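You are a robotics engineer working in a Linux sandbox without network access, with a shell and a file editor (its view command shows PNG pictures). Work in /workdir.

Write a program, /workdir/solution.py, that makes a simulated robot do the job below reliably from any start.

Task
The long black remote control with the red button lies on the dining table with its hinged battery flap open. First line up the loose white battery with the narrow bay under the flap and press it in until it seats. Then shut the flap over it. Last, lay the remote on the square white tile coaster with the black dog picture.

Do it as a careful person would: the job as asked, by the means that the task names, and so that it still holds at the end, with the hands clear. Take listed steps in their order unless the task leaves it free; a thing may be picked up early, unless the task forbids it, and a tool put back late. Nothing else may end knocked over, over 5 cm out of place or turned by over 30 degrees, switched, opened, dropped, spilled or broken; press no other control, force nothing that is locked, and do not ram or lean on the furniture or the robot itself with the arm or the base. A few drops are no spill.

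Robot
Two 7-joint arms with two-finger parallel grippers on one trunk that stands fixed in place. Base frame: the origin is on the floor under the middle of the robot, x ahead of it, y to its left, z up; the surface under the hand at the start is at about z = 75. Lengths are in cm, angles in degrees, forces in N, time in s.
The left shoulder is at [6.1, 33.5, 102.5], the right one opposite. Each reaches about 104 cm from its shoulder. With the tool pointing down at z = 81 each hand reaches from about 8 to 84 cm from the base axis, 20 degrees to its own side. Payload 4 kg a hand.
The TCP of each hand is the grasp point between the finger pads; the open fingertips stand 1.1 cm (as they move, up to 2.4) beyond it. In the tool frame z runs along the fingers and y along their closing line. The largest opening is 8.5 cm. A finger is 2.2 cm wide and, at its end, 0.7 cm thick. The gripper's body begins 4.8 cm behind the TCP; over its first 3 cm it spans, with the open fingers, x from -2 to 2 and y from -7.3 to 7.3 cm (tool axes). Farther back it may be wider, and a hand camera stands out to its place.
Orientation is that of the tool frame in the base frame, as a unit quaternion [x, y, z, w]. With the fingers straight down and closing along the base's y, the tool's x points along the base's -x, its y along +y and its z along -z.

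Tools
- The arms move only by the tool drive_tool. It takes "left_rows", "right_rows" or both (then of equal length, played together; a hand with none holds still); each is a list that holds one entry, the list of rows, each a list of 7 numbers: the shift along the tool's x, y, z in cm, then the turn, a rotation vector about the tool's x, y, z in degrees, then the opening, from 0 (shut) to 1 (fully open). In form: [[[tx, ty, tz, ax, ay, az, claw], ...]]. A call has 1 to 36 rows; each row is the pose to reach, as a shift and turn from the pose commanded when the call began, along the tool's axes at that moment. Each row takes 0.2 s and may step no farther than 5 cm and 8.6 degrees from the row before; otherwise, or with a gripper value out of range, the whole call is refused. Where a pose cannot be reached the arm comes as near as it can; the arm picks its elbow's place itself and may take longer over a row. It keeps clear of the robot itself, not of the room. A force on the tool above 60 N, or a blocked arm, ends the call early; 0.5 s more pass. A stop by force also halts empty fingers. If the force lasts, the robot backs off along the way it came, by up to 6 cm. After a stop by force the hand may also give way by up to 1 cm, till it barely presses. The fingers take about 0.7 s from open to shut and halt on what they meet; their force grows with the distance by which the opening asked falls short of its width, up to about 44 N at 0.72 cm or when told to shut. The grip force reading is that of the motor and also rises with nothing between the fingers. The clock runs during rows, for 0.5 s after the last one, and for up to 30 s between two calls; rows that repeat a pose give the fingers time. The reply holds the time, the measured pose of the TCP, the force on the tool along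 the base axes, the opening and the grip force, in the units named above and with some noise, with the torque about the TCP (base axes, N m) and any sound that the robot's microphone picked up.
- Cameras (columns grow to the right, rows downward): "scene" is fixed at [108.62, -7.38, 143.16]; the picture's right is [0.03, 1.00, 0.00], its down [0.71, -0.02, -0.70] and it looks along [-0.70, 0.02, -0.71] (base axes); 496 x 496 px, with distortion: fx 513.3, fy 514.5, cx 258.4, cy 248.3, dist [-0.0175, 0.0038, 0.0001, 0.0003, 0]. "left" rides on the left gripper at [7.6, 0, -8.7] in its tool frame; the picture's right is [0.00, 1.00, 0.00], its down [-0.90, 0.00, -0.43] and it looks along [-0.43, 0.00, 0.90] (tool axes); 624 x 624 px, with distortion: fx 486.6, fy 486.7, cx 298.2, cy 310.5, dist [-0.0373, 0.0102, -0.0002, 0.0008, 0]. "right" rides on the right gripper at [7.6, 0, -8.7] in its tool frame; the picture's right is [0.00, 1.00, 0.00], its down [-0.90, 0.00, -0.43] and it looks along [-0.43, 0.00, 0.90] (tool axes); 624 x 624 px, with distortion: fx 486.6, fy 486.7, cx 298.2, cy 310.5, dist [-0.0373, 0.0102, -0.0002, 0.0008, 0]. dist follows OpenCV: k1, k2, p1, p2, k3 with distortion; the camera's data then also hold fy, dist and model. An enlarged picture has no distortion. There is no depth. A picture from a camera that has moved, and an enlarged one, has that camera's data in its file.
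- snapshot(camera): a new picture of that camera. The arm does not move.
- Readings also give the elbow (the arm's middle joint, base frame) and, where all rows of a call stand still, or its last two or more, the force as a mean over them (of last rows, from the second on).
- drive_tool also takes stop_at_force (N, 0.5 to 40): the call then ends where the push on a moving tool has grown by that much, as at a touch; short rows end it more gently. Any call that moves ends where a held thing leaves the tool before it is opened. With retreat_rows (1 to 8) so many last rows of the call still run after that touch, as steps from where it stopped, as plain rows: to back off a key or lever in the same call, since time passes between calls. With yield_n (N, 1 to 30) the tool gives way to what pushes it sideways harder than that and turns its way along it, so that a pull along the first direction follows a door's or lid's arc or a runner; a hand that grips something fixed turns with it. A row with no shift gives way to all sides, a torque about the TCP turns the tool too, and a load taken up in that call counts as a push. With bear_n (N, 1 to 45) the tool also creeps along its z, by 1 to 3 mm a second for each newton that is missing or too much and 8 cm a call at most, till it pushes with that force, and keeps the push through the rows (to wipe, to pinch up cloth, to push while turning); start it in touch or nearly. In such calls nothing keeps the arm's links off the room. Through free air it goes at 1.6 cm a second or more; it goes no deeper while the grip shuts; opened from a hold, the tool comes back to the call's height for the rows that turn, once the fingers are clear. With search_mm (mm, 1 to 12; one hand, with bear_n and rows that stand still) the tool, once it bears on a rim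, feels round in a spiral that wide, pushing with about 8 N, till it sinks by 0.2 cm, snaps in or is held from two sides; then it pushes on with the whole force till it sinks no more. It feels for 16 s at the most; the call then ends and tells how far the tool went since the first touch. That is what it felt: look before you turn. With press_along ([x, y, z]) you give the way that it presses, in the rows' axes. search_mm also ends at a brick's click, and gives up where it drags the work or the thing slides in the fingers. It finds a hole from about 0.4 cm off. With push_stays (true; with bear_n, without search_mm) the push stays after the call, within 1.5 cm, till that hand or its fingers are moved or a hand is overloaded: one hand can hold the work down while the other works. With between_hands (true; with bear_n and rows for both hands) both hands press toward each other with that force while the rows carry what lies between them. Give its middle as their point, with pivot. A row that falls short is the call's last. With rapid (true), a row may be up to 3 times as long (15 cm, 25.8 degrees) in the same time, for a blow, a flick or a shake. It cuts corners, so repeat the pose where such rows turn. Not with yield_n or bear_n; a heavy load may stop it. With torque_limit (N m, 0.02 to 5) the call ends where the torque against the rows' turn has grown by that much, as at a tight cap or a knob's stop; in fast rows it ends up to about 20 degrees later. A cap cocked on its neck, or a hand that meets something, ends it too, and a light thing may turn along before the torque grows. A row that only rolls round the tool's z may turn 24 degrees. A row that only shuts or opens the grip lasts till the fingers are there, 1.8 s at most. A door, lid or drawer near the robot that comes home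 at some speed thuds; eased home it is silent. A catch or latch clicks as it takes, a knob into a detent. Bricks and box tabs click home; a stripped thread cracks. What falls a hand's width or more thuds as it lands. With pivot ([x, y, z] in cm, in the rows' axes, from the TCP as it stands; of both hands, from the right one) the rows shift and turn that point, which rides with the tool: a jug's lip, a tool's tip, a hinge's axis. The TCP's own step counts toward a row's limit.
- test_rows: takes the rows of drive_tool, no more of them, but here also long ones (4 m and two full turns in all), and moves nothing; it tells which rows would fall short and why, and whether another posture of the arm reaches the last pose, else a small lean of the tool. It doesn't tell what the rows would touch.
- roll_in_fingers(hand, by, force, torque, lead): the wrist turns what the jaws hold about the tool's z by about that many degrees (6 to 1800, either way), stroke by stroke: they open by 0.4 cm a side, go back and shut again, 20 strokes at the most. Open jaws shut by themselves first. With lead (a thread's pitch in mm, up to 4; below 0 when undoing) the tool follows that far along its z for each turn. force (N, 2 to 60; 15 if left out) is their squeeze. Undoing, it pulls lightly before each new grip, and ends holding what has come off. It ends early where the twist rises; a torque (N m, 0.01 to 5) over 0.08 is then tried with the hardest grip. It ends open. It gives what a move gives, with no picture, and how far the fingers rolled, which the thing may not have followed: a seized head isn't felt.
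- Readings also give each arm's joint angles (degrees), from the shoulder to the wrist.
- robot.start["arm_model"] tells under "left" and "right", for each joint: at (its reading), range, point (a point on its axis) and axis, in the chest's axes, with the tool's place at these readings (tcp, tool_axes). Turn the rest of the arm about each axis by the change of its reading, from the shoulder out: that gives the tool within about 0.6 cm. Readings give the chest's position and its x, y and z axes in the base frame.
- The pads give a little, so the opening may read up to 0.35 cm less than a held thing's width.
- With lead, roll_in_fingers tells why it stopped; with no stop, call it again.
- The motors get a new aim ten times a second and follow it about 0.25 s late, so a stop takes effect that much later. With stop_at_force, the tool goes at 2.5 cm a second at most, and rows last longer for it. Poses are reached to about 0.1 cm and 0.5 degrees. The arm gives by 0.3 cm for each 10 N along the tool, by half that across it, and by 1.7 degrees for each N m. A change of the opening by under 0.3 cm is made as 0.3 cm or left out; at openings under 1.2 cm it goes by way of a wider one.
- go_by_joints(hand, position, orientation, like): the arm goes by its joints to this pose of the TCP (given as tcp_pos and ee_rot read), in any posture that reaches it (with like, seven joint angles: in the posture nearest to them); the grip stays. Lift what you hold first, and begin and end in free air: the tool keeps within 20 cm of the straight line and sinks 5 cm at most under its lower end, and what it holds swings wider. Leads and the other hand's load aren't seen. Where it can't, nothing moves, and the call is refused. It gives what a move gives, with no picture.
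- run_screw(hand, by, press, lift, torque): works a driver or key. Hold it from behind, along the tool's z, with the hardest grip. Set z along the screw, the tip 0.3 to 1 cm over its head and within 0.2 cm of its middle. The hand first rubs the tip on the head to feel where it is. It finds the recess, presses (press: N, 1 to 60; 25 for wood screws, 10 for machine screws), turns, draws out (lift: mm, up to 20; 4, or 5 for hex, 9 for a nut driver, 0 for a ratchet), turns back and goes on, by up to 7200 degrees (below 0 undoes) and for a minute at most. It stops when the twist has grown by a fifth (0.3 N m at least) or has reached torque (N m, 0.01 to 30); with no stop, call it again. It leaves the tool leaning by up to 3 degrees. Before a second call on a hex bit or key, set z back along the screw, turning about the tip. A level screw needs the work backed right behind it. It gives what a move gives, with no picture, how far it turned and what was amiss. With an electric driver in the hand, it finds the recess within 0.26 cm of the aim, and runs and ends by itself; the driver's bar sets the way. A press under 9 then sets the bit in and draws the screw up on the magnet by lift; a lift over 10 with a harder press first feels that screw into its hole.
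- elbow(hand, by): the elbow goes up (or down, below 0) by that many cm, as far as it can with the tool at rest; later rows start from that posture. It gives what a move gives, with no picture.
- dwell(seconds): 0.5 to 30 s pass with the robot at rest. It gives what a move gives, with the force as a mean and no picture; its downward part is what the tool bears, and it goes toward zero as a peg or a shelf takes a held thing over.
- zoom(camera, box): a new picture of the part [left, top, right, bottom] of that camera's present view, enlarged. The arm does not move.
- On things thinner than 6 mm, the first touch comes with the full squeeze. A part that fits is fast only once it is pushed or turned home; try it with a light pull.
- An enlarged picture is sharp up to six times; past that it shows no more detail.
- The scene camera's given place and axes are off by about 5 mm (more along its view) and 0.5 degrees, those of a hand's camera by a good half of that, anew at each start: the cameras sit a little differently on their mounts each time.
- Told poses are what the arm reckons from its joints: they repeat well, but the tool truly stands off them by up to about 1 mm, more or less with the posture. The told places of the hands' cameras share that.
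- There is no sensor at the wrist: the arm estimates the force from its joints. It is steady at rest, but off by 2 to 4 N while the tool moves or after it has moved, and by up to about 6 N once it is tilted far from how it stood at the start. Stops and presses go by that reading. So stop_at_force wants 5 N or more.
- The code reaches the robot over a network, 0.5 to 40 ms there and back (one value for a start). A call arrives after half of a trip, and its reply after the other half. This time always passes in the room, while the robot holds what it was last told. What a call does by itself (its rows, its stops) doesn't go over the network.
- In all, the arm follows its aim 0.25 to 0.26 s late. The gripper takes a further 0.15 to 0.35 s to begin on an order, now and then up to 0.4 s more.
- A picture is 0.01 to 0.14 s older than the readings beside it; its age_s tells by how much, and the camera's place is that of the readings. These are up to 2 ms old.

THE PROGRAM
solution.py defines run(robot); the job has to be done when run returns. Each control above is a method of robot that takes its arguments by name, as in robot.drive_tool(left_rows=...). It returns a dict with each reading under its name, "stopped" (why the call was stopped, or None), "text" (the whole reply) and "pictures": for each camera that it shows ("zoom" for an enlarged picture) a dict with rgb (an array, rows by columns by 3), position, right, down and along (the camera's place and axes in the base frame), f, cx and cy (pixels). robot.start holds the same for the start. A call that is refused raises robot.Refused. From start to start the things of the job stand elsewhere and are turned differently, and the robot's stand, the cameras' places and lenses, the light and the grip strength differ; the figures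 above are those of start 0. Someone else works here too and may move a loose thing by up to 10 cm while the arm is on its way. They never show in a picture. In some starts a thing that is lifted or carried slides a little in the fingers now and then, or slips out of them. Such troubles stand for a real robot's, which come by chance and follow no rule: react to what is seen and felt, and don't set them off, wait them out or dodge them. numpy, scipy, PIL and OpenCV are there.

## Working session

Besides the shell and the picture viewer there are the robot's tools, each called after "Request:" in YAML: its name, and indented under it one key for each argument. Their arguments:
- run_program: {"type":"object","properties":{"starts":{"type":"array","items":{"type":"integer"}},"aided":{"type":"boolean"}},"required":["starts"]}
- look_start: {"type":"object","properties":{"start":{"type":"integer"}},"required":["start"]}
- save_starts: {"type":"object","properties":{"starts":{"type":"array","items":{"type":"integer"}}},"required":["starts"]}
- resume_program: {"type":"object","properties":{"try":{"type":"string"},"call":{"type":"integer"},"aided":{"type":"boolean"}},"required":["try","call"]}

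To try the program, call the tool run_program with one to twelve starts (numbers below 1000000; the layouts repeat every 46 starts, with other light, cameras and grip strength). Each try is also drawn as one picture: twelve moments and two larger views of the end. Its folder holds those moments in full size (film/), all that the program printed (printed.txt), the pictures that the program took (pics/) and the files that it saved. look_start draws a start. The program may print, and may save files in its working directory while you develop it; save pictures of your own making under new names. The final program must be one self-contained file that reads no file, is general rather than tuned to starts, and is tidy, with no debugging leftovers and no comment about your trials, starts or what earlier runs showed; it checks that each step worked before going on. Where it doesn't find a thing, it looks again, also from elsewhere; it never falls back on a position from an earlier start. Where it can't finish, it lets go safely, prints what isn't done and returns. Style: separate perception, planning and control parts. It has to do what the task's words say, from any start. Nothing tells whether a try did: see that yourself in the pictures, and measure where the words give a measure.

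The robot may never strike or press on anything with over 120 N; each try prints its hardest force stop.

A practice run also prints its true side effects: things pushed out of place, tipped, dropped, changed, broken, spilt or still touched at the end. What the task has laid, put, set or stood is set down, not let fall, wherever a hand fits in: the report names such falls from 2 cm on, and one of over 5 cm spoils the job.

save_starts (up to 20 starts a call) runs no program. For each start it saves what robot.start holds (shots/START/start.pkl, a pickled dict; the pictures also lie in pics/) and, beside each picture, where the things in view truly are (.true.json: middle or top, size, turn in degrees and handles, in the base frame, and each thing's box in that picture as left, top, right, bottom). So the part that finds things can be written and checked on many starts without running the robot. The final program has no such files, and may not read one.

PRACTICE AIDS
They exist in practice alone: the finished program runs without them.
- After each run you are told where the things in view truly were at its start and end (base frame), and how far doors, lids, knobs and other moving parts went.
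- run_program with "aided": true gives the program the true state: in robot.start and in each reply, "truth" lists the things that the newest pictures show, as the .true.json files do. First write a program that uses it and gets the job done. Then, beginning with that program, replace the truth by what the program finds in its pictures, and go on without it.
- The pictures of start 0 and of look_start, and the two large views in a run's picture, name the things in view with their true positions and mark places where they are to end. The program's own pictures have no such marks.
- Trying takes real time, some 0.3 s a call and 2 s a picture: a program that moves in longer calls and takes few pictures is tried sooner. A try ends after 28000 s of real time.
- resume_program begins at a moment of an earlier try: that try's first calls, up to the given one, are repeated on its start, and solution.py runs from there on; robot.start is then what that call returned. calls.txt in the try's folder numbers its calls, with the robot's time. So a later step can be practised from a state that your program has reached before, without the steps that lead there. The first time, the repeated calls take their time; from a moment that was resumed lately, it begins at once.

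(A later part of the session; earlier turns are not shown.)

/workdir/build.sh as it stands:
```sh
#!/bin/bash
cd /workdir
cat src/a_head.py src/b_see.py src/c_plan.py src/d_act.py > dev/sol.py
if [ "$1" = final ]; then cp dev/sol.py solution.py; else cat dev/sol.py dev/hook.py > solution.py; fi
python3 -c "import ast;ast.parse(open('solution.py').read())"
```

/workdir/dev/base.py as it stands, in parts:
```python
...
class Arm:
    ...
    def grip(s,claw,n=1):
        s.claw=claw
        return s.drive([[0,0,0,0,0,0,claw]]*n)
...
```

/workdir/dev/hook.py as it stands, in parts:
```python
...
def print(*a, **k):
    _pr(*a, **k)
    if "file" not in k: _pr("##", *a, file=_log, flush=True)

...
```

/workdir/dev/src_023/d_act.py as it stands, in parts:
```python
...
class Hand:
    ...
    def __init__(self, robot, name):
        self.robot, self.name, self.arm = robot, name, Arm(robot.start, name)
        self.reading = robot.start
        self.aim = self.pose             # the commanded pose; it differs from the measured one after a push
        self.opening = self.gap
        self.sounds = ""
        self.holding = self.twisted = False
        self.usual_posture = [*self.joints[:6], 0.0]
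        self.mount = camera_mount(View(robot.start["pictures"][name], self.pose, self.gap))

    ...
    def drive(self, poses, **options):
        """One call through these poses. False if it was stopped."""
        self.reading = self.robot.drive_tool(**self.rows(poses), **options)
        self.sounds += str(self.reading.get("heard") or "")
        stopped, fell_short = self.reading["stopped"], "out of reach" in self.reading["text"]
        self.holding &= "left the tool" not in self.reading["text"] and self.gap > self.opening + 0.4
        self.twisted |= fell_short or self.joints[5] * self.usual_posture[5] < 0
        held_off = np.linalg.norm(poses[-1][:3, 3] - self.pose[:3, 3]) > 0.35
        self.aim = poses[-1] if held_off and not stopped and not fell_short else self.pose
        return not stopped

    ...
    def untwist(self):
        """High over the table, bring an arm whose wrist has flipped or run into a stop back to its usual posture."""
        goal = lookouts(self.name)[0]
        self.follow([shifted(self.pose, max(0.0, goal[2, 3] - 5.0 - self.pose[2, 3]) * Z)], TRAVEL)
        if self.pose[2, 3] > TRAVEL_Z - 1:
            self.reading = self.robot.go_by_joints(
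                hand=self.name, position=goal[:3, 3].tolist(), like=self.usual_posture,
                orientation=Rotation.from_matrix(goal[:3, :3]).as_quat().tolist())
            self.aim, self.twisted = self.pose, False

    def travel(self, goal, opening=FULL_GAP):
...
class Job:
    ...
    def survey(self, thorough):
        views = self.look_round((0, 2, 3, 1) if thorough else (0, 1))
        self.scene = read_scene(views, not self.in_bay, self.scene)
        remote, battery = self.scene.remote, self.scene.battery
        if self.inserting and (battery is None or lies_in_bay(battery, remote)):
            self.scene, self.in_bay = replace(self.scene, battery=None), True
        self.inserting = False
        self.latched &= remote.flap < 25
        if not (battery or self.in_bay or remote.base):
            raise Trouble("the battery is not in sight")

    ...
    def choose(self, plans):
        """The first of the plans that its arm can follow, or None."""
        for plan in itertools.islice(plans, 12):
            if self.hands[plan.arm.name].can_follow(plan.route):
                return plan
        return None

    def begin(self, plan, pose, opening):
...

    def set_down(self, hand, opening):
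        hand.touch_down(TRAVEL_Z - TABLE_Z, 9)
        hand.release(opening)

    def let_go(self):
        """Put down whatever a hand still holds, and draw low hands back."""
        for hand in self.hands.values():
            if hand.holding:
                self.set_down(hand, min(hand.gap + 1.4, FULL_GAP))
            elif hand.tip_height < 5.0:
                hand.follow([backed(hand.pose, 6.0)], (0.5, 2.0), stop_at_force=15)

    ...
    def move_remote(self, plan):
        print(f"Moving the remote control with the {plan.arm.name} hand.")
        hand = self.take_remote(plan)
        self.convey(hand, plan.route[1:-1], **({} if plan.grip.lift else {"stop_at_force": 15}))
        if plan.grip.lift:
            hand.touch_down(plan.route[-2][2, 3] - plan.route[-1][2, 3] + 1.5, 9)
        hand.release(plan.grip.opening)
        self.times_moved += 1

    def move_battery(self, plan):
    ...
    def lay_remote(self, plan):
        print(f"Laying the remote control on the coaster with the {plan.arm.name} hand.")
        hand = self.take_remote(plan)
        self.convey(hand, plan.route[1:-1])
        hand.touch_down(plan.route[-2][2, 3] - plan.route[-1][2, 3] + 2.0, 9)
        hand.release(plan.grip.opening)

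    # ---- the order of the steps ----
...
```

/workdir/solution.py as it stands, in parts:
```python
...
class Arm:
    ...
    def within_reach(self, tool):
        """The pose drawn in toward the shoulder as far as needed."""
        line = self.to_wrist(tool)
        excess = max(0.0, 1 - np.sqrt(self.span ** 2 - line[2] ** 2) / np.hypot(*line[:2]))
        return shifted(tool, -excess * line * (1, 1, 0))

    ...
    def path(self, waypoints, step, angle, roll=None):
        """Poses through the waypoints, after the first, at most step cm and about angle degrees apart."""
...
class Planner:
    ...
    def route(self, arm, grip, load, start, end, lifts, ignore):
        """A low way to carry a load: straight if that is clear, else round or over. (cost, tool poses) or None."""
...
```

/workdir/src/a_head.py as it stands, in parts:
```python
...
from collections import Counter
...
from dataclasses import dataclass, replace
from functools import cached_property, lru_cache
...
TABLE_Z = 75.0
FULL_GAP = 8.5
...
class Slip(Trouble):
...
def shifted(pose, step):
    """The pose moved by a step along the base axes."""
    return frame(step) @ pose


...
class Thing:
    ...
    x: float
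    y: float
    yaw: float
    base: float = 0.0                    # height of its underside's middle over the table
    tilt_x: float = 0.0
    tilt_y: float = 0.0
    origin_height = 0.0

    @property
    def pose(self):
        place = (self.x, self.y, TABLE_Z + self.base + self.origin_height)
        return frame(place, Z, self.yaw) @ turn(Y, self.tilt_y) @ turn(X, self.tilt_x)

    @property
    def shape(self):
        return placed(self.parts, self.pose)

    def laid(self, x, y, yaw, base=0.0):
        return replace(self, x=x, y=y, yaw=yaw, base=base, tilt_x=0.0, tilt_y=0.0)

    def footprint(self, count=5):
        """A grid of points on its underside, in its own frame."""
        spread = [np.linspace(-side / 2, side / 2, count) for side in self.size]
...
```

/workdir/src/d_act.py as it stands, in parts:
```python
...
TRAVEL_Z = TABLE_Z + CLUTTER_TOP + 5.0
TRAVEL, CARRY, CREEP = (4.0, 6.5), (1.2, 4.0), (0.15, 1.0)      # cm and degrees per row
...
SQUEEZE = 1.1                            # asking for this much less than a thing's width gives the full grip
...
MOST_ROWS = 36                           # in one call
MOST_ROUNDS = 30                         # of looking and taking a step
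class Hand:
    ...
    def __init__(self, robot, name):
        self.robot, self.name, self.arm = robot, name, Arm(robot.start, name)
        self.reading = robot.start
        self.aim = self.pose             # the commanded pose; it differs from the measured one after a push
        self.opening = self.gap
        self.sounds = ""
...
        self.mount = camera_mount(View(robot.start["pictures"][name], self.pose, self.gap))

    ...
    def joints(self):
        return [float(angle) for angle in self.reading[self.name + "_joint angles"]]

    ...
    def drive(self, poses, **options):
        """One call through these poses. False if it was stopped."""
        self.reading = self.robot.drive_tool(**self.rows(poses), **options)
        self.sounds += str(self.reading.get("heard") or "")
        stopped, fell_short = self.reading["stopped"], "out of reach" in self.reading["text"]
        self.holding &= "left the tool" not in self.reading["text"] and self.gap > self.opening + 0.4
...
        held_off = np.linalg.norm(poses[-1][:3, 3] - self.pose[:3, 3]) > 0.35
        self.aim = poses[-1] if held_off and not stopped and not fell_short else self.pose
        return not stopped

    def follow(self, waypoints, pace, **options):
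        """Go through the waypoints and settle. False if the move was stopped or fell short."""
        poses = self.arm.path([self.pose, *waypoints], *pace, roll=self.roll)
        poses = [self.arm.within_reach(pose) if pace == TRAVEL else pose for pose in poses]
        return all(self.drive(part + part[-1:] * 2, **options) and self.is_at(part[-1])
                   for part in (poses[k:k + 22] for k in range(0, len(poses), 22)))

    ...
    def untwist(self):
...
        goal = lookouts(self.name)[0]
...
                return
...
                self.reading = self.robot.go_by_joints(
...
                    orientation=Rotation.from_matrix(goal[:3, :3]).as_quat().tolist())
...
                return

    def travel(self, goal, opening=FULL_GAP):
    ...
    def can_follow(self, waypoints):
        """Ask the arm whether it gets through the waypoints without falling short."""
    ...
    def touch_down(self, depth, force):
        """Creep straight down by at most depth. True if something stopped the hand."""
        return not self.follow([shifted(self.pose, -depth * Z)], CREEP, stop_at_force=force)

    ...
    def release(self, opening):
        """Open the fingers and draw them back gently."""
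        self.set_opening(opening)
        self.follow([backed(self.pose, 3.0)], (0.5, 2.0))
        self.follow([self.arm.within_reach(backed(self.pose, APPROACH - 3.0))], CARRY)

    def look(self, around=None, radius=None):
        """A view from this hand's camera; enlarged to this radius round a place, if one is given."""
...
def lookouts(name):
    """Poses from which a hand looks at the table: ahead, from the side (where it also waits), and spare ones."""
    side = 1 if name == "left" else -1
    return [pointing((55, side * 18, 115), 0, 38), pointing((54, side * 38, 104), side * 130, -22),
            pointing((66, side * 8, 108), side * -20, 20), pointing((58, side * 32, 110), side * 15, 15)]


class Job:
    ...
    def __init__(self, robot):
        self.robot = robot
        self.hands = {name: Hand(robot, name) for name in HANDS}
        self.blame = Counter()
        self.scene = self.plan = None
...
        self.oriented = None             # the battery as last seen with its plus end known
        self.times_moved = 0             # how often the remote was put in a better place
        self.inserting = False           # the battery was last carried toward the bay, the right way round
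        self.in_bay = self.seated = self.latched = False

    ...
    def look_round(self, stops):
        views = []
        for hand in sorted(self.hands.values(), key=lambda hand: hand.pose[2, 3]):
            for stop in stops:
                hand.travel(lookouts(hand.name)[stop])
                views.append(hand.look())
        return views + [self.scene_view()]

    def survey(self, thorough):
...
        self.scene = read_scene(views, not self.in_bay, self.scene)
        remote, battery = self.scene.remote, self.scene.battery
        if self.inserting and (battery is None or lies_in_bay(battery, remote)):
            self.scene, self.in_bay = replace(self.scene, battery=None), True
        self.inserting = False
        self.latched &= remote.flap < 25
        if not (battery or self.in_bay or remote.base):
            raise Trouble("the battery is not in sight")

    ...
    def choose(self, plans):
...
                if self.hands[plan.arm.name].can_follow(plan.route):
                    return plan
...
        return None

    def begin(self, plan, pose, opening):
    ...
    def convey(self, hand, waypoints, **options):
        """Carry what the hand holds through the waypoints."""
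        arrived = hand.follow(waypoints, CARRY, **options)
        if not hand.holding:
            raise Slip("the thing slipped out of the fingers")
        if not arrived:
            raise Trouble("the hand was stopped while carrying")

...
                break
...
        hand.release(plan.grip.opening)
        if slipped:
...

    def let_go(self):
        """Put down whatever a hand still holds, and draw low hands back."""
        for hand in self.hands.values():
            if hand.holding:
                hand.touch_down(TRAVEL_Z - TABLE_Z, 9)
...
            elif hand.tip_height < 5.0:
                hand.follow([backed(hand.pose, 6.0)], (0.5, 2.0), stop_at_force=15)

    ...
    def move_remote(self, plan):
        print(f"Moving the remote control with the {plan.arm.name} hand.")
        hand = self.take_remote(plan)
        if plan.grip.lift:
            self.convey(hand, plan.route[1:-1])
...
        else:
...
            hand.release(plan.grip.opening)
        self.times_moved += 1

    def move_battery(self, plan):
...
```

```bash
cd /workdir; cp -r src dev/src_023; python3 - <<'EOF'
import sys; sys.path.insert(0,'/workdir/dev'); from sub import sub
sub('d_act.py',
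('''MOST_ROWS = 36 ''','''USUAL_POSTURE = [0.0, 20.0, 0.0, 85.0, 0.0, 70.0, 0.0]          # elbow up, shoulder and wrist not flipped
MOST_ROWS = 36 '''),
('''        self.holding = self.twisted = False
        self.usual_posture = [*self.joints[:6], 0.0]
''','''        self.holding = self.fell_short = False
'''),
('''    @property
    def tip_height(self):''','''    @property
    def twisted(self):
        """Has the shoulder or the wrist flipped, or has a joint run into its stop?"""
        return self.fell_short or min(self.joints[1], self.joints[5]) < 0 or abs(self.joints[0]) > 120

    @property
    def tip_height(self):'''),
('''        self.twisted |= fell_short or self.joints[5] * self.usual_posture[5] < 0
''','''        self.fell_short |= fell_short
'''),
('''        """High over the table, bring an arm whose wrist has flipped or run into a stop back to its usual posture."""
        goal = lookouts(self.name)[0]
        self.follow([shifted(self.pose, max(0.0, goal[2, 3] - 5.0 - self.pose[2, 3]) * Z)], TRAVEL)
        if self.pose[2, 3] > TRAVEL_Z - 1:
            self.reading = self.robot.go_by_joints(
                hand=self.name, position=goal[:3, 3].tolist(), like=self.usual_posture,
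                orientation=Rotation.from_matrix(goal[:3, :3]).as_quat().tolist())
            self.aim, self.twisted = self.pose, False
''','''        """High over the table, bring the arm back to its usual posture, if it can get there."""
        goal = lookouts(self.name)[0]
        for start in (shifted(self.pose, max(0.0, goal[2, 3] - 5.0 - self.pose[2, 3]) * Z), goal):
            self.follow([start], TRAVEL)
            if self.pose[2, 3] < TRAVEL_Z - 1:
                return
            with suppress(self.robot.Refused):
                self.reading = self.robot.go_by_joints(
                    hand=self.name, position=goal[:3, 3].tolist(), like=USUAL_POSTURE,
                    orientation=Rotation.from_matrix(goal[:3, :3]).as_quat().tolist())
                self.aim, self.fell_short = self.pose, False
                return
'''),
('''        """The first of the plans that its arm can follow, or None."""
        for plan in itertools.islice(plans, 12):
            if self.hands[plan.arm.name].can_follow(plan.route):
                return plan
        return None
''','''        """The first of the plans that its arm can follow, or None. A grip is given up after some refusals."""
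        refusals = Counter()
        for plan in plans:
            if refusals[plan.arm, plan.grip] < 5:
                if self.hands[plan.arm.name].can_follow(plan.route):
                    return plan
                refusals[plan.arm, plan.grip] += 1
        return None
'''),
('''    def set_down(self, hand, opening):
        hand.touch_down(TRAVEL_Z - TABLE_Z, 9)
        hand.release(opening)
''','''    def set_down(self, hand, plan):
        """Lower what the hand holds till it rests, and let go. A touch that comes too early is felt for again."""
        rest = plan.route[-1][2, 3]
        for force in (9, 12, 15):
            hand.touch_down(hand.pose[2, 3] - rest + 2.0, force)
            if not hand.holding or hand.pose[2, 3] < rest + 0.5:
                break
        slipped = not hand.holding
        hand.release(plan.grip.opening)
        if slipped:
            raise Slip("the thing slipped out of the fingers while it was set down")
'''),
('''                self.set_down(hand, min(hand.gap + 1.4, FULL_GAP))
''','''                hand.touch_down(TRAVEL_Z - TABLE_Z, 9)
                hand.release(min(hand.gap + 1.4, FULL_GAP))
'''),
('''        self.convey(hand, plan.route[1:-1], **({} if plan.grip.lift else {"stop_at_force": 15}))
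        if plan.grip.lift:
            hand.touch_down(plan.route[-2][2, 3] - plan.route[-1][2, 3] + 1.5, 9)
        hand.release(plan.grip.opening)
        self.times_moved += 1
''','''        if plan.grip.lift:
            self.convey(hand, plan.route[1:-1])
            self.set_down(hand, plan)
        else:
            self.convey(hand, plan.route[1:-1], stop_at_force=15)
            hand.release(plan.grip.opening)
        self.times_moved += 1
'''),
('''        self.convey(hand, plan.route[1:-1])
        self.set_down(hand, plan.grip.opening)
''','''        self.convey(hand, plan.route[1:-1])
        self.set_down(hand, plan)
'''),
('''        hand.touch_down(plan.route[-2][2, 3] - plan.route[-1][2, 3] + 2.0, 9)
        hand.release(plan.grip.opening)
''','''        self.set_down(hand, plan)
        hand.follow([hand.arm.within_reach(shifted(hand.pose, (TRAVEL_Z - hand.pose[2, 3]) * Z))], TRAVEL)
        self.close_views = [hand.look()]
'''),
('''        self.oriented = None             # the battery as''','''        self.close_views = []            # taken at the end of a step, for the next survey
        self.oriented = None             # the battery as'''),
('''        views = self.look_round((0, 2, 3, 1) if thorough else (0, 1))
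''','''        views, self.close_views = self.close_views, []
        views += self.look_round((0, 2, 3, 1) if thorough else (0, 1))
'''),
)
sub('a_head.py',('''from dataclasses import''','''from contextlib import suppress
from dataclasses import'''))
EOF
./build.sh final; awk 'length>120' solution.py; grep -n "left the tool" -r runs/0*/log.txt | cut -c1-420 | head -8; grep -n "def holding\|holding" src/d_act.py
```

```text
runs/014_start9/log.txt:34:  t=54.9 l n=20 {} p=[67.84, 19.05, 80.82] err=[ 3.89 14.8  -0.13] 34.9 F=[-0.5, -1.1, 1.4] gap=0.0 g=18.1 tip=3.39 j=[10, 57, -5, 60, 5, 64, -13] ['stopped in row 4 (left hand): the held thing left the tool; the commanded pose is now the measured one']
runs/014_start9/log.txt:63:  t=106.2 l n=20 {} p=[67.01, 15.91, 80.91] err=[ 3.08 11.71 -0.04] 27.9 F=[1.5, -0.1, 1.0] gap=0.0 g=17.3 tip=3.45 j=[10, 57, -9, 60, 4, 63, -9] ['stopped in row 7 (left hand): the held thing left the tool; the commanded pose is now the measured one']
runs/014_start9/log.txt:228:  t=395.6 r n=24 {} p=[62.7, -7.24, 80.24] err=[ 3.67 18.19  0.02] 0.4 F=[1.3, -0.6, -0.7] gap=0.0 g=17.1 tip=2.81 j=[15, 58, -21, 62, 19, 64, -95] ['stopped in row 7 (right hand): the held thing left the tool; the commanded pose is now the measured one']
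runs/014_start9/log.txt:254:  t=439.8 r n=24 {} p=[64.44, -7.51, 80.15] err=[ 4.28 19.98 -0.07] 0.7 F=[2.2, -0.8, -0.1] gap=0.0 g=15.1 tip=2.73 j=[17, 59, -15, 58, 14, 65, -90] ['stopped in row 5 (right hand): the held thing left the tool; the commanded pose is now the measured one']
runs/016_start12/log.txt:36:  t=70.8 l n=24 {} p=[70.88, 13.77, 80.96] err=[ 0.12 -0.04  0.07] 0.7 F=[-1.3, -1.2, 0.9] gap=0.0 g=30.9 tip=3.47 j=[16, 72, 9, 26, -12, 90, 61] ['stopped in row 23 (left hand): the held thing left the tool; the commanded pose is now the measured one']
runs/016_start12/log.txt:233:  t=429.9 l n=24 {} p=[66.15, 15.84, 80.86] err=[ 0.43 -3.78 -0.05] 40.4 F=[-0.7, -0.4, -0.1] gap=0.0 g=31.2 tip=3.39 j=[28, 61, 32, 54, -29, 76, -82] ['stopped in row 12 (left hand): the held thing left the tool; the commanded pose is now the measured one']
runs/016_start12/log.txt:445:  t=795.4 l n=24 {'stop_at_force': 12} p=[65.62, 20.98, 80.86] err=[-0.44  5.44  0.03] 58.3 F=[-0.6, -0.4, 1.1] gap=0.0 g=27.8 tip=3.35 j=[30, 63, 37, 55, -23, 78, -30] ['stopped in row 7 (left hand): the held thing left the tool; the commanded pose is now the measured one']
runs/016_start12/log.txt:510:  t=923.3 l n=9 {} p=[62.23, 27.83, 79.35] err=[ 0.01  1.93 -0.07] 0.4 F=[-0.6, -0.5, -1.1] gap=5.24 g=1.7 tip=2.29 j=[5, 49, 0, 79, -1, 52, 71] ['stopped in row 6 (left hand): the held thing left the tool; the commanded pose is now the measured one']
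23:        self.holding = self.fell_short = False
74:        self.holding &= "left the tool" not in self.reading["text"] and self.gap > self.opening + 0.4
244:        hand.holding = abs(hand.gap - grip.width) < 0.45
245:        if not hand.holding:
283:        if not hand.holding:
293:            if not hand.holding or hand.pose[2, 3] < rest + 0.5:
295:        slipped = not hand.holding
303:            if hand.holding:
358:            if hand.holding and carry(inverse(remote.pose) @ hand.pose, grasp[:3, 3])[2] < SEAT[2] + 0.9:
375:            if hand.holding:
```

```bash
cd /workdir; ./build.sh; python3 -c "
import re
s=open('solution.py').read(); compile(s,'s','exec'); print(len(s))"
```

```text
88772
```

Request:
run_program:
  starts: [115,114,116,117,119,2000,2012,2026]
  aided: true

```text
start 115: the program ran to its end; ended at 354 s after 157 calls; force stops 0; side effects: none; picture: runs/037_start115/film.png
truly, at the start (base frame, cm): remote control middle [70.2, 9.0, 76.0], turned -70.0 degrees; remote control battery flap middle [67.5, 8.0, 80.2], turned to 118.0 degrees (shut 0.0, open 125.0); tile coaster middle [60.2, -14.9, 75.4], turned -12.0 degrees; battery middle [73.1, 20.0, 75.7], turned 180.0 degrees; remote control channel down button middle [70.4, 11.0, 77.2], slid to -0.0 (shut 0.0, open 0.2); remote control channel up button middle [71.6, 7.6, 77.2], slid to -0.0 (shut 0.0, open 0.2); remote control power button middle [76.0, 11.1, 77.2], slid to -0.0 (shut 0.0, open 0.2)
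truly, at the end (base frame, cm): remote control middle [60.2, -15.3, 76.8], turned -180.0 degrees; remote control battery flap middle [60.2, -8.2, 77.6], turned to -0.0 degrees (shut 0.0, open 125.0); tile coaster middle [60.2, -14.9, 75.4], turned -12.0 degrees; remote control power button middle [60.2, -21.6, 78.0], slid to -0.0 (shut 0.0, open 0.2); remote control channel up button middle [58.4, -16.2, 78.0], slid to -0.0 (shut 0.0, open 0.2); remote control channel down button middle [62.0, -16.2, 78.0], slid to -0.0 (shut 0.0, open 0.2); battery middle [60.2, -9.0, 76.9], turned 180.0 degrees
truly, parts that move: remote control battery flap turns from 0 (shut) to 125 (open) degrees: 118 at the start, -0 to 121.2 on the way, -0 at the end; remote control channel down button slides from 0 (shut) to 2 (open) mm: -0 at the start, -0 to -0 on the way, -0 at the end; remote control channel up button slides from 0 (shut) to 2 (open) mm: -0 at the start, -0 to -0 on the way, -0 at the end; remote control power button slides from 0 (shut) to 2 (open) mm: -0 at the start, -0 to -0 on the way, -0 at the end; front charger bay slides from 0 (shut) to 0 (open) mm: -0 at the start, -0 to -0 on the way, -0 at the end; back charger bay slides from 0 (shut) to 0 (open) mm: -0 at the start, -0 to -0 on the way, -0 at the end; lighter switch slides from 0 (shut) to 10 (open) mm: 0 at the start, 0 to 0 on the way, 0 at the end; battery tester test button slides from 0 (shut) to 2 (open) mm: -0 at the start, -0 to -0 on the way, -0 at the end
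Moving the remote control with the left hand.
Trouble: the thing slipped out of the fingers.
Moving the remote control with the left hand.
Putting the battery into the bay with the left hand.
Shutting the flap with the left hand.
Laying the remote control on the coaster with the right hand.
Done: the battery is seated, the flap is shut and the remote control lies on the coaster.

start 114: the program ran to its end; ended at 358 s after 160 calls; force stops 0; side effects: none; picture: runs/037_start114/film.png
truly, at the start (base frame, cm): remote control middle [66.8, 8.1, 76.0], turned -95.0 degrees; remote control battery flap middle [63.9, 8.4, 80.2], turned to 118.0 degrees (shut 0.0, open 125.0); tile coaster middle [56.3, -43.1, 75.4], turned 121.0 degrees; remote control channel down button middle [67.8, 9.8, 77.2], slid to -0.0 (shut 0.0, open 0.2); battery middle [68.1, 15.0, 75.7], turned 180.0 degrees; remote control channel up button middle [67.4, 6.2, 77.2], slid to -0.0 (shut 0.0, open 0.2); remote control power button middle [73.0, 7.5, 77.2], slid to -0.0 (shut 0.0, open 0.2); front charger bay middle [88.8, 16.7, 78.6], slid to -0.0 (shut 0.0, open 0.0); back charger bay middle [88.8, 12.5, 78.6], slid to -0.0 (shut 0.0, open 0.0); battery charger middle [88.0, 14.2, 76.5], turned -180.0 degrees; candle lid middle [90.0, -25.0, 85.2], turned 180.0 degrees
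truly, at the end (base frame, cm): remote control middle [56.3, -43.0, 76.8], turned 151.0 degrees; remote control battery flap middle [59.8, -36.9, 77.6], turned to -0.0 degrees (shut 0.0, open 125.0); tile coaster middle [56.3, -43.1, 75.4], turned 121.0 degrees; remote control channel up button middle [54.4, -42.9, 78.0], slid to -0.0 (shut 0.0, open 0.2); remote control channel down button middle [57.5, -44.7, 78.0], slid to -0.0 (shut 0.0, open 0.2); battery middle [59.5, -37.6, 76.9], turned 151.0 degrees; remote control power button middle [53.3, -48.5, 78.0], slid to -0.0 (shut 0.0, open 0.2); battery tester test button middle [79.6, 53.0, 77.2], slid to -0.0 (shut 0.0, open 0.2); candle lid middle [90.0, -25.0, 85.2], turned 180.0 degrees; battery tester middle [83.0, 53.0, 76.6], turned -90.0 degrees
truly, parts that move: remote control battery flap turns from 0 (shut) to 125 (open) degrees: 118 at the start, -0 to 125 on the way, -0 at the end; remote control channel down button slides from 0 (shut) to 2 (open) mm: -0 at the start, -0 to -0 on the way, -0 at the end; remote control channel up button slides from 0 (shut) to 2 (open) mm: -0 at the start, -0 to -0 on the way, -0 at the end; remote control power button slides from 0 (shut) to 2 (open) mm: -0 at the start, -0 to -0 on the way, -0 at the end; front charger bay slides from 0 (shut) to 0 (open) mm: -0 at the start, -0 to -0 on the way, -0 at the end; back charger bay slides from 0 (shut) to 0 (open) mm: -0 at the start, -0 to -0 on the way, -0 at the end; battery tester test button slides from 0 (shut) to 2 (open) mm: -0 at the start, -0 to -0 on the way, -0 at the end; lighter switch slides from 0 (shut) to 10 (open) mm: 0 at the start, 0 to 0 on the way, 0 at the end
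Moving the remote control with the left hand.
Putting the battery into the bay with the left hand.
Shutting the flap with the right hand.
Laying the remote control on the coaster with the right hand.
Laying the remote control on the coaster with the right hand.
Done: the battery is seated, the flap is shut and the remote control lies on the coaster.

start 116: the program ran to its end; ended at 367 s after 170 calls; force stops 0; side effects: none; picture: runs/037_start116/film.png
truly, at the start (base frame, cm): remote control middle [81.0, -4.0, 76.0], turned -107.0 degrees; remote control battery flap middle [78.2, -3.1, 80.2], turned to 118.0 degrees (shut 0.0, open 125.0); tile coaster middle [61.4, -33.9, 75.4], turned -39.0 degrees; battery middle [73.1, 20.0, 75.7], turned 180.0 degrees
truly, at the end (base frame, cm): remote control middle [61.6, -33.9, 76.8], turned 170.0 degrees; remote control battery flap middle [62.8, -26.9, 77.6], turned to -0.0 degrees (shut 0.0, open 125.0); tile coaster middle [61.4, -33.9, 75.4], turned -39.0 degrees; remote control channel up button middle [59.7, -34.4, 78.0], slid to -0.0 (shut 0.0, open 0.2); remote control power button middle [60.5, -40.0, 78.0], slid to -0.0 (shut 0.0, open 0.2); remote control channel down button middle [63.2, -35.0, 78.0], slid to -0.0 (shut 0.0, open 0.2); battery middle [62.7, -27.7, 76.9], turned 170.0 degrees
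truly, parts that move: remote control battery flap turns from 0 (shut) to 125 (open) degrees: 118 at the start, -0 to 124.9 on the way, -0 at the end; front charger bay slides from 0 (shut) to 0 (open) mm: -0 at the start, -0 to -0 on the way, -0 at the end; back charger bay slides from 0 (shut) to 0 (open) mm: -0 at the start, -0 to -0 on the way, -0 at the end; remote control channel down button slides from 0 (shut) to 2 (open) mm: -0 at the start, -0 to -0 on the way, -0 at the end; remote control channel up button slides from 0 (shut) to 2 (open) mm: -0 at the start, -0 to -0 on the way, -0 at the end; lighter switch slides from 0 (shut) to 10 (open) mm: 0 at the start, 0 to 0 on the way, 0 at the end; remote control power button slides from 0 (shut) to 2 (open) mm: -0 at the start, -0 to -0 on the way, -0 at the end; battery tester test button slides from 0 (shut) to 2 (open) mm: -0 at the start, -0 to -0 on the way, -0 at the end
Moving the remote control with the left hand.
Putting the battery into the bay with the left hand.
Trouble: the thing slipped out of the fingers.
Putting the battery into the bay with the left hand.
Shutting the flap with the right hand.
Laying the remote control on the coaster with the right hand.
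Done: the battery is seated, the flap is shut and the remote control lies on the coaster.

start 117: the program ran to its end; ended at 307 s after 135 calls; force stops 0; side effects: none; picture: runs/037_start117/film.png
truly, at the start (base frame, cm): remote control middle [70.5, -0.9, 76.0], turned -125.0 degrees; remote control battery flap middle [68.1, 0.7, 80.2], turned to 118.0 degrees (shut 0.0, open 125.0); tile coaster middle [60.3, -43.3, 75.4], turned -4.0 degrees; battery middle [73.1, 15.0, 75.7], turned 180.0 degrees; remote control channel down button middle [72.2, 0.1, 77.2], slid to -0.0 (shut 0.0, open 0.2); remote control channel up button middle [70.2, -2.9, 77.2], slid to -0.0 (shut 0.0, open 0.2); remote control power button middle [75.6, -4.4, 77.2], slid to -0.0 (shut 0.0, open 0.2)
truly, at the end (base frame, cm): remote control middle [60.1, -43.7, 76.8], turned 160.0 degrees; remote control battery flap middle [62.5, -37.0, 77.6], turned to -0.0 degrees (shut 0.0, open 125.0); tile coaster middle [60.3, -43.3, 75.4], turned -4.0 degrees; remote control channel up button middle [58.1, -43.9, 78.0], slid to -0.0 (shut 0.0, open 0.2); remote control channel down button middle [61.5, -45.1, 78.0], slid to -0.0 (shut 0.0, open 0.2); battery middle [62.3, -37.8, 76.9], turned 161.0 degrees; remote control power button middle [58.0, -49.6, 78.0], slid to -0.0 (shut 0.0, open 0.2); battery tester test button middle [84.6, 53.0, 77.2], slid to -0.0 (shut 0.0, open 0.2)
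truly, parts that move: remote control battery flap turns from 0 (shut) to 125 (open) degrees: 118 at the start, -0 to 124.7 on the way, -0 at the end; remote control channel down button slides from 0 (shut) to 2 (open) mm: -0 at the start, -0 to -0 on the way, -0 at the end; remote control channel up button slides from 0 (shut) to 2 (open) mm: -0 at the start, -0 to -0 on the way, -0 at the end; remote control power button slides from 0 (shut) to 2 (open) mm: -0 at the start, -0 to -0 on the way, -0 at the end; battery tester test button slides from 0 (shut) to 2 (open) mm: -0 at the start, -0 to -0 on the way, -0 at the end; front charger bay slides from 0 (shut) to 0 (open) mm: -0 at the start, -0 to -0 on the way, -0 at the end; back charger bay slides from 0 (shut) to 0 (open) mm: -0 at the start, -0 to -0 on the way, -0 at the end; lighter switch slides from 0 (shut) to 10 (open) mm: 0 at the start, 0 to 0 on the way, 0 at the end
Moving the remote control with the left hand.
Putting the battery into the bay with the left hand.
Shutting the flap with the right hand.
Laying the remote control on the coaster with the right hand.
Done: the battery is seated, the flap is shut and the remote control lies on the coaster.

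start 119: the program ran to its end; ended at 455 s after 186 calls; force stops 0; side effects: none; picture: runs/037_start119/film.png
truly, at the start (base frame, cm): remote control middle [77.2, 1.3, 76.0], turned 7.0 degrees; remote control battery flap middle [77.6, -1.5, 80.2], turned to 118.0 degrees (shut 0.0, open 125.0); tile coaster middle [64.7, -1.7, 75.4], turned -168.0 degrees; remote control channel down button middle [75.3, 1.9, 77.2], slid to -0.0 (shut 0.0, open 0.2); remote control channel up button middle [78.9, 2.4, 77.2], slid to -0.0 (shut 0.0, open 0.2); battery middle [73.1, 15.0, 75.7], turned 180.0 degrees; remote control power button middle [76.5, 7.5, 77.2], slid to -0.0 (shut 0.0, open 0.2)
truly, at the end (base frame, cm): remote control middle [64.7, -1.8, 76.8], turned -100.0 degrees; remote control battery flap middle [57.7, -0.5, 77.6], turned to -0.0 degrees (shut 0.0, open 125.0); tile coaster middle [64.7, -1.7, 75.4], turned -168.0 degrees; battery tester test button middle [84.6, 53.0, 77.2], slid to -0.0 (shut 0.0, open 0.2); remote control channel up button middle [65.2, -3.7, 78.0], slid to -0.0 (shut 0.0, open 0.2)
truly, parts that move: remote control battery flap turns from 0 (shut) to 125 (open) degrees: 118 at the start, -0 to 118.1 on the way, -0 at the end; remote control channel down button slides from 0 (shut) to 2 (open) mm: -0 at the start, -0 to -0 on the way, -0 at the end; remote control channel up button slides from 0 (shut) to 2 (open) mm: -0 at the start, -0 to -0 on the way, -0 at the end; remote control power button slides from 0 (shut) to 2 (open) mm: -0 at the start, -0 to -0 on the way, -0 at the end; battery tester test button slides from 0 (shut) to 2 (open) mm: -0 at the start, -0 to -0 on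 the way, -0 at the end; front charger bay slides from 0 (shut) to 0 (open) mm: -0 at the start, -0 to -0 on the way, -0 at the end; back charger bay slides from 0 (shut) to 0 (open) mm: -0 at the start, -0 to -0 on the way, -0 at the end; lighter switch slides from 0 (shut) to 10 (open) mm: 0 at the start, 0 to 0 on the way, 0 at the end
Moving the remote control with the left hand.
Moving the remote control with the left hand.
Moving the remote control with the left hand.
Trouble: the remote control is not where it was.
Putting the battery into the bay with the left hand.
Shutting the flap with the left hand.
Laying the remote control on the coaster with the left hand.
Done: the battery is seated, the flap is shut and the remote control lies on the coaster.

start 2000: the program ran to its end; ended at 1842 s after 631 calls; force stops 0; side effects: none; picture: runs/037_start2000/film.png
truly, at the start (base frame, cm): remote control middle [66.8, 8.1, 76.0], turned -95.0 degrees; remote control battery flap middle [63.9, 8.4, 80.2], turned to 118.0 degrees (shut 0.0, open 125.0); tile coaster middle [56.3, -43.1, 75.4], turned 121.0 degrees; battery middle [68.1, 15.0, 75.7], turned 180.0 degrees; remote control channel down button middle [67.8, 9.8, 77.2], slid to -0.0 (shut 0.0, open 0.2); remote control channel up button middle [67.4, 6.2, 77.2], slid to -0.0 (shut 0.0, open 0.2); remote control power button middle [73.0, 7.5, 77.2], slid to -0.0 (shut 0.0, open 0.2); candle lid middle [90.0, -25.0, 85.2], turned 180.0 degrees; jar candle middle [90.0, -25.0, 80.0], turned 180.0 degrees; front charger bay middle [88.8, 16.7, 78.6], slid to -0.0 (shut 0.0, open 0.0)
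truly, at the end (base frame, cm): remote control middle [54.9, -44.1, 76.8], turned 60.0 degrees; remote control battery flap middle [61.0, -47.7, 77.6], turned to -0.0 degrees (shut 0.0, open 125.0); tile coaster middle [56.3, -43.1, 75.4], turned 121.0 degrees; remote control channel down button middle [53.2, -45.3, 78.0], slid to -0.0 (shut 0.0, open 0.2); remote control power button middle [49.5, -41.0, 78.0], slid to -0.0 (shut 0.0, open 0.2); remote control channel up button middle [55.0, -42.2, 78.0], slid to -0.0 (shut 0.0, open 0.2); battery middle [60.3, -47.4, 76.9], turned 60.0 degrees; candle lid middle [90.0, -25.0, 85.2], turned 180.0 degrees; jar candle middle [90.0, -25.0, 80.0], turned 180.0 degrees
truly, parts that move: remote control battery flap turns from 0 (shut) to 125 (open) degrees: 118 at the start, -0 to 120.6 on the way, -0 at the end; remote control channel down button slides from 0 (shut) to 2 (open) mm: -0 at the start, -0 to -0 on the way, -0 at the end; remote control channel up button slides from 0 (shut) to 2 (open) mm: -0 at the start, -0 to -0 on the way, -0 at the end; remote control power button slides from 0 (shut) to 2 (open) mm: -0 at the start, -0 to -0 on the way, -0 at the end; front charger bay slides from 0 (shut) to 0 (open) mm: -0 at the start, -0 to -0 on the way, -0 at the end; battery tester test button slides from 0 (shut) to 2 (open) mm: -0 at the start, -0 to -0 on the way, -0 at the end; back charger bay slides from 0 (shut) to 0 (open) mm: -0 at the start, -0 to -0 on the way, -0 at the end; lighter switch slides from 0 (shut) to 10 (open) mm: 0 at the start, 0 to 0 on the way, 0 at the end
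he remote control with the left hand.
Putting the battery into the bay with the left hand.
Trouble: the thing slipped out of the fingers.
Moving the battery with the left hand.
Putting the battery into the bay with the left hand.
Trouble: the thing slipped out of the fingers.
Putting the battery into the bay with the left hand.
Trouble: the thing slipped out of the fingers.
Putting the battery into the bay with the left hand.
Trouble: the thing slipped out of the fingers.
Trouble: the battery is not in the bay.
Trouble: the battery is not in sight.
Putting the battery into the bay with the left hand.
Shutting the flap with the right hand.
Laying the remote control on the coaster with the right hand.
Moving the remote control with the right hand.
Trouble: the remote control is not where it was.
Moving the remote control with the right hand.
Trouble: the remote control is not where it was.
Moving the remote control with the right hand.
Trouble: the remote control is not where it was.
Moving the remote control with the right hand.
Trouble: the remote control is not where it was.
Moving the remote control with the right hand.
Trouble: the remote control is not where it was.
Moving the remote control with the right hand.
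Trouble: the remote control is not where it was.
Moving the remote control with the right hand.
Trouble: the remote control is not where it was.
Moving the remote control with the right hand.
Trouble: the remote control is not where it was.
Moving the remote control with the right hand.
Trouble: the remote control is not where it was.
Moving the remote control with the right hand.
Trouble: the remote control is not where it was.
Moving the remote control with the right hand.
Trouble: the remote control is not where it was.
Moving the remote control with the right hand.
Trouble: the remote control is not where it was.
Moving the remote control with the right hand.
Trouble: the remote control is not where it was.
Moving the remote control with the right hand.
Trouble: the remote control is not where it was.
Moving the remote control with the right hand.
Trouble: the remote control is not where it was.
Moving the remote control with the right hand.
Trouble: the remote control is not where it was.
Moving the remote control with the right hand.
Trouble: the remote control is not where it was.
Moving the remote control with the right hand.
Trouble: the remote control is not where it was.
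Not done: shut the flap; lay the remote control on the coaster

start 2012: the program ran to its end; ended at 302 s after 135 calls; force stops 0; side effects: none; picture: runs/037_start2012/film.png
truly, at the start (base frame, cm): remote control middle [89.6, -6.7, 76.0], turned 70.0 degrees; remote control battery flap middle [92.3, -7.7, 80.2], turned to 118.0 degrees (shut 0.0, open 125.0); tile coaster middle [56.6, -21.7, 75.4], turned -43.0 degrees; battery middle [68.1, 20.0, 75.7], turned 180.0 degrees; front charger bay middle [88.8, 21.7, 78.6], slid to -0.0 (shut 0.0, open 0.0); back charger bay middle [88.8, 17.5, 78.6], slid to -0.0 (shut 0.0, open 0.0); battery charger middle [88.0, 19.2, 76.5], turned -180.0 degrees
truly, at the end (base frame, cm): remote control middle [56.4, -21.7, 76.8], turned 160.0 degrees; remote control battery flap middle [58.8, -15.0, 77.6], turned to -0.0 degrees (shut 0.0, open 125.0); tile coaster middle [56.6, -21.7, 75.4], turned -43.0 degrees; remote control power button middle [54.3, -27.6, 78.0], slid to -0.0 (shut 0.0, open 0.2); remote control channel down button middle [57.8, -23.1, 78.0], slid to -0.0 (shut 0.0, open 0.2); remote control channel up button middle [54.4, -21.9, 78.0], slid to -0.0 (shut 0.0, open 0.2); battery middle [58.6, -15.8, 76.9], turned 161.0 degrees; candle lid middle [90.0, -20.0, 85.2], turned 180.0 degrees; battery tester middle [83.0, 58.0, 76.6], turned -90.0 degrees
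truly, parts that move: remote control battery flap turns from 0 (shut) to 125 (open) degrees: 118 at the start, -0 to 118.2 on the way, -0 at the end; front charger bay slides from 0 (shut) to 0 (open) mm: -0 at the start, -0 to -0 on the way, -0 at the end; back charger bay slides from 0 (shut) to 0 (open) mm: -0 at the start, -0 to -0 on the way, -0 at the end; lighter switch slides from 0 (shut) to 10 (open) mm: 0 at the start, 0 to 0 on the way, 0 at the end; remote control power button slides from 0 (shut) to 2 (open) mm: -0 at the start, -0 to -0 on the way, -0 at the end; remote control channel up button slides from 0 (shut) to 2 (open) mm: -0 at the start, -0 to -0 on the way, -0 at the end; remote control channel down button slides from 0 (shut) to 2 (open) mm: -0 at the start, -0 to -0 on the way, -0 at the end
Moving the remote control with the right hand.
Putting the battery into the bay with the left hand.
Shutting the flap with the left hand.
Laying the remote control on the coaster with the right hand.
Done: the battery is seated, the flap is shut and the remote control lies on the coaster.

start 2026: the program ran to its end; ended at 285 s after 132 calls; force stops 0; side effects: none; picture: runs/037_start2026/film.png
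truly, at the start (base frame, cm): remote control middle [85.6, 8.0, 76.0], turned -72.0 degrees; remote control battery flap middle [82.8, 7.1, 80.2], turned to 118.0 degrees (shut 0.0, open 125.0); tile coaster middle [57.8, 3.2, 75.4], turned 127.0 degrees; battery middle [68.1, 25.0, 75.7], turned 180.0 degrees; candle lid middle [90.0, -15.0, 85.2], turned 180.0 degrees; jar candle middle [90.0, -15.0, 80.0], turned 180.0 degrees; remote control channel up button middle [86.9, 6.5, 77.2], slid to -0.0 (shut 0.0, open 0.2); remote control channel down button middle [85.8, 10.0, 77.2], slid to -0.0 (shut 0.0, open 0.2)
truly, at the end (base frame, cm): remote control middle [57.9, 3.3, 76.8], turned -140.0 degrees; remote control battery flap middle [53.4, 8.8, 77.6], turned to -0.0 degrees (shut 0.0, open 125.0); tile coaster middle [57.8, 3.2, 75.4], turned 127.0 degrees; battery middle [53.9, 8.2, 76.9], turned -140.0 degrees; remote control channel down button middle [59.8, 3.8, 78.0], slid to -0.0 (shut 0.0, open 0.2); front charger bay middle [88.8, 26.7, 78.6], slid to -0.0 (shut 0.0, open 0.0); remote control channel up button middle [57.0, 1.5, 78.0], slid to -0.0 (shut 0.0, open 0.2)
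truly, parts that move: remote control battery flap turns from 0 (shut) to 125 (open) degrees: 118 at the start, -0 to 119.9 on the way, -0 at the end; remote control channel up button slides from 0 (shut) to 2 (open) mm: -0 at the start, -0 to -0 on the way, -0 at the end; remote control channel down button slides from 0 (shut) to 2 (open) mm: -0 at the start, -0 to -0 on the way, -0 at the end; front charger bay slides from 0 (shut) to 0 (open) mm: -0 at the start, -0 to -0 on the way, -0 at the end; back charger bay slides from 0 (shut) to 0 (open) mm: -0 at the start, -0 to -0 on the way, -0 at the end; lighter switch slides from 0 (shut) to 10 (open) mm: 0 at the start, 0 to 0 on the way, 0 at the end; remote control power button slides from 0 (shut) to 2 (open) mm: -0 at the start, -0 to -0 on the way, -0 at the end
Moving the remote control with the left hand.
Putting the battery into the bay with the left hand.
Shutting the flap with the right hand.
Laying the remote control on the coaster with the right hand.
Done: the battery is seated, the flap is shut and the remote control lies on the coaster.
```

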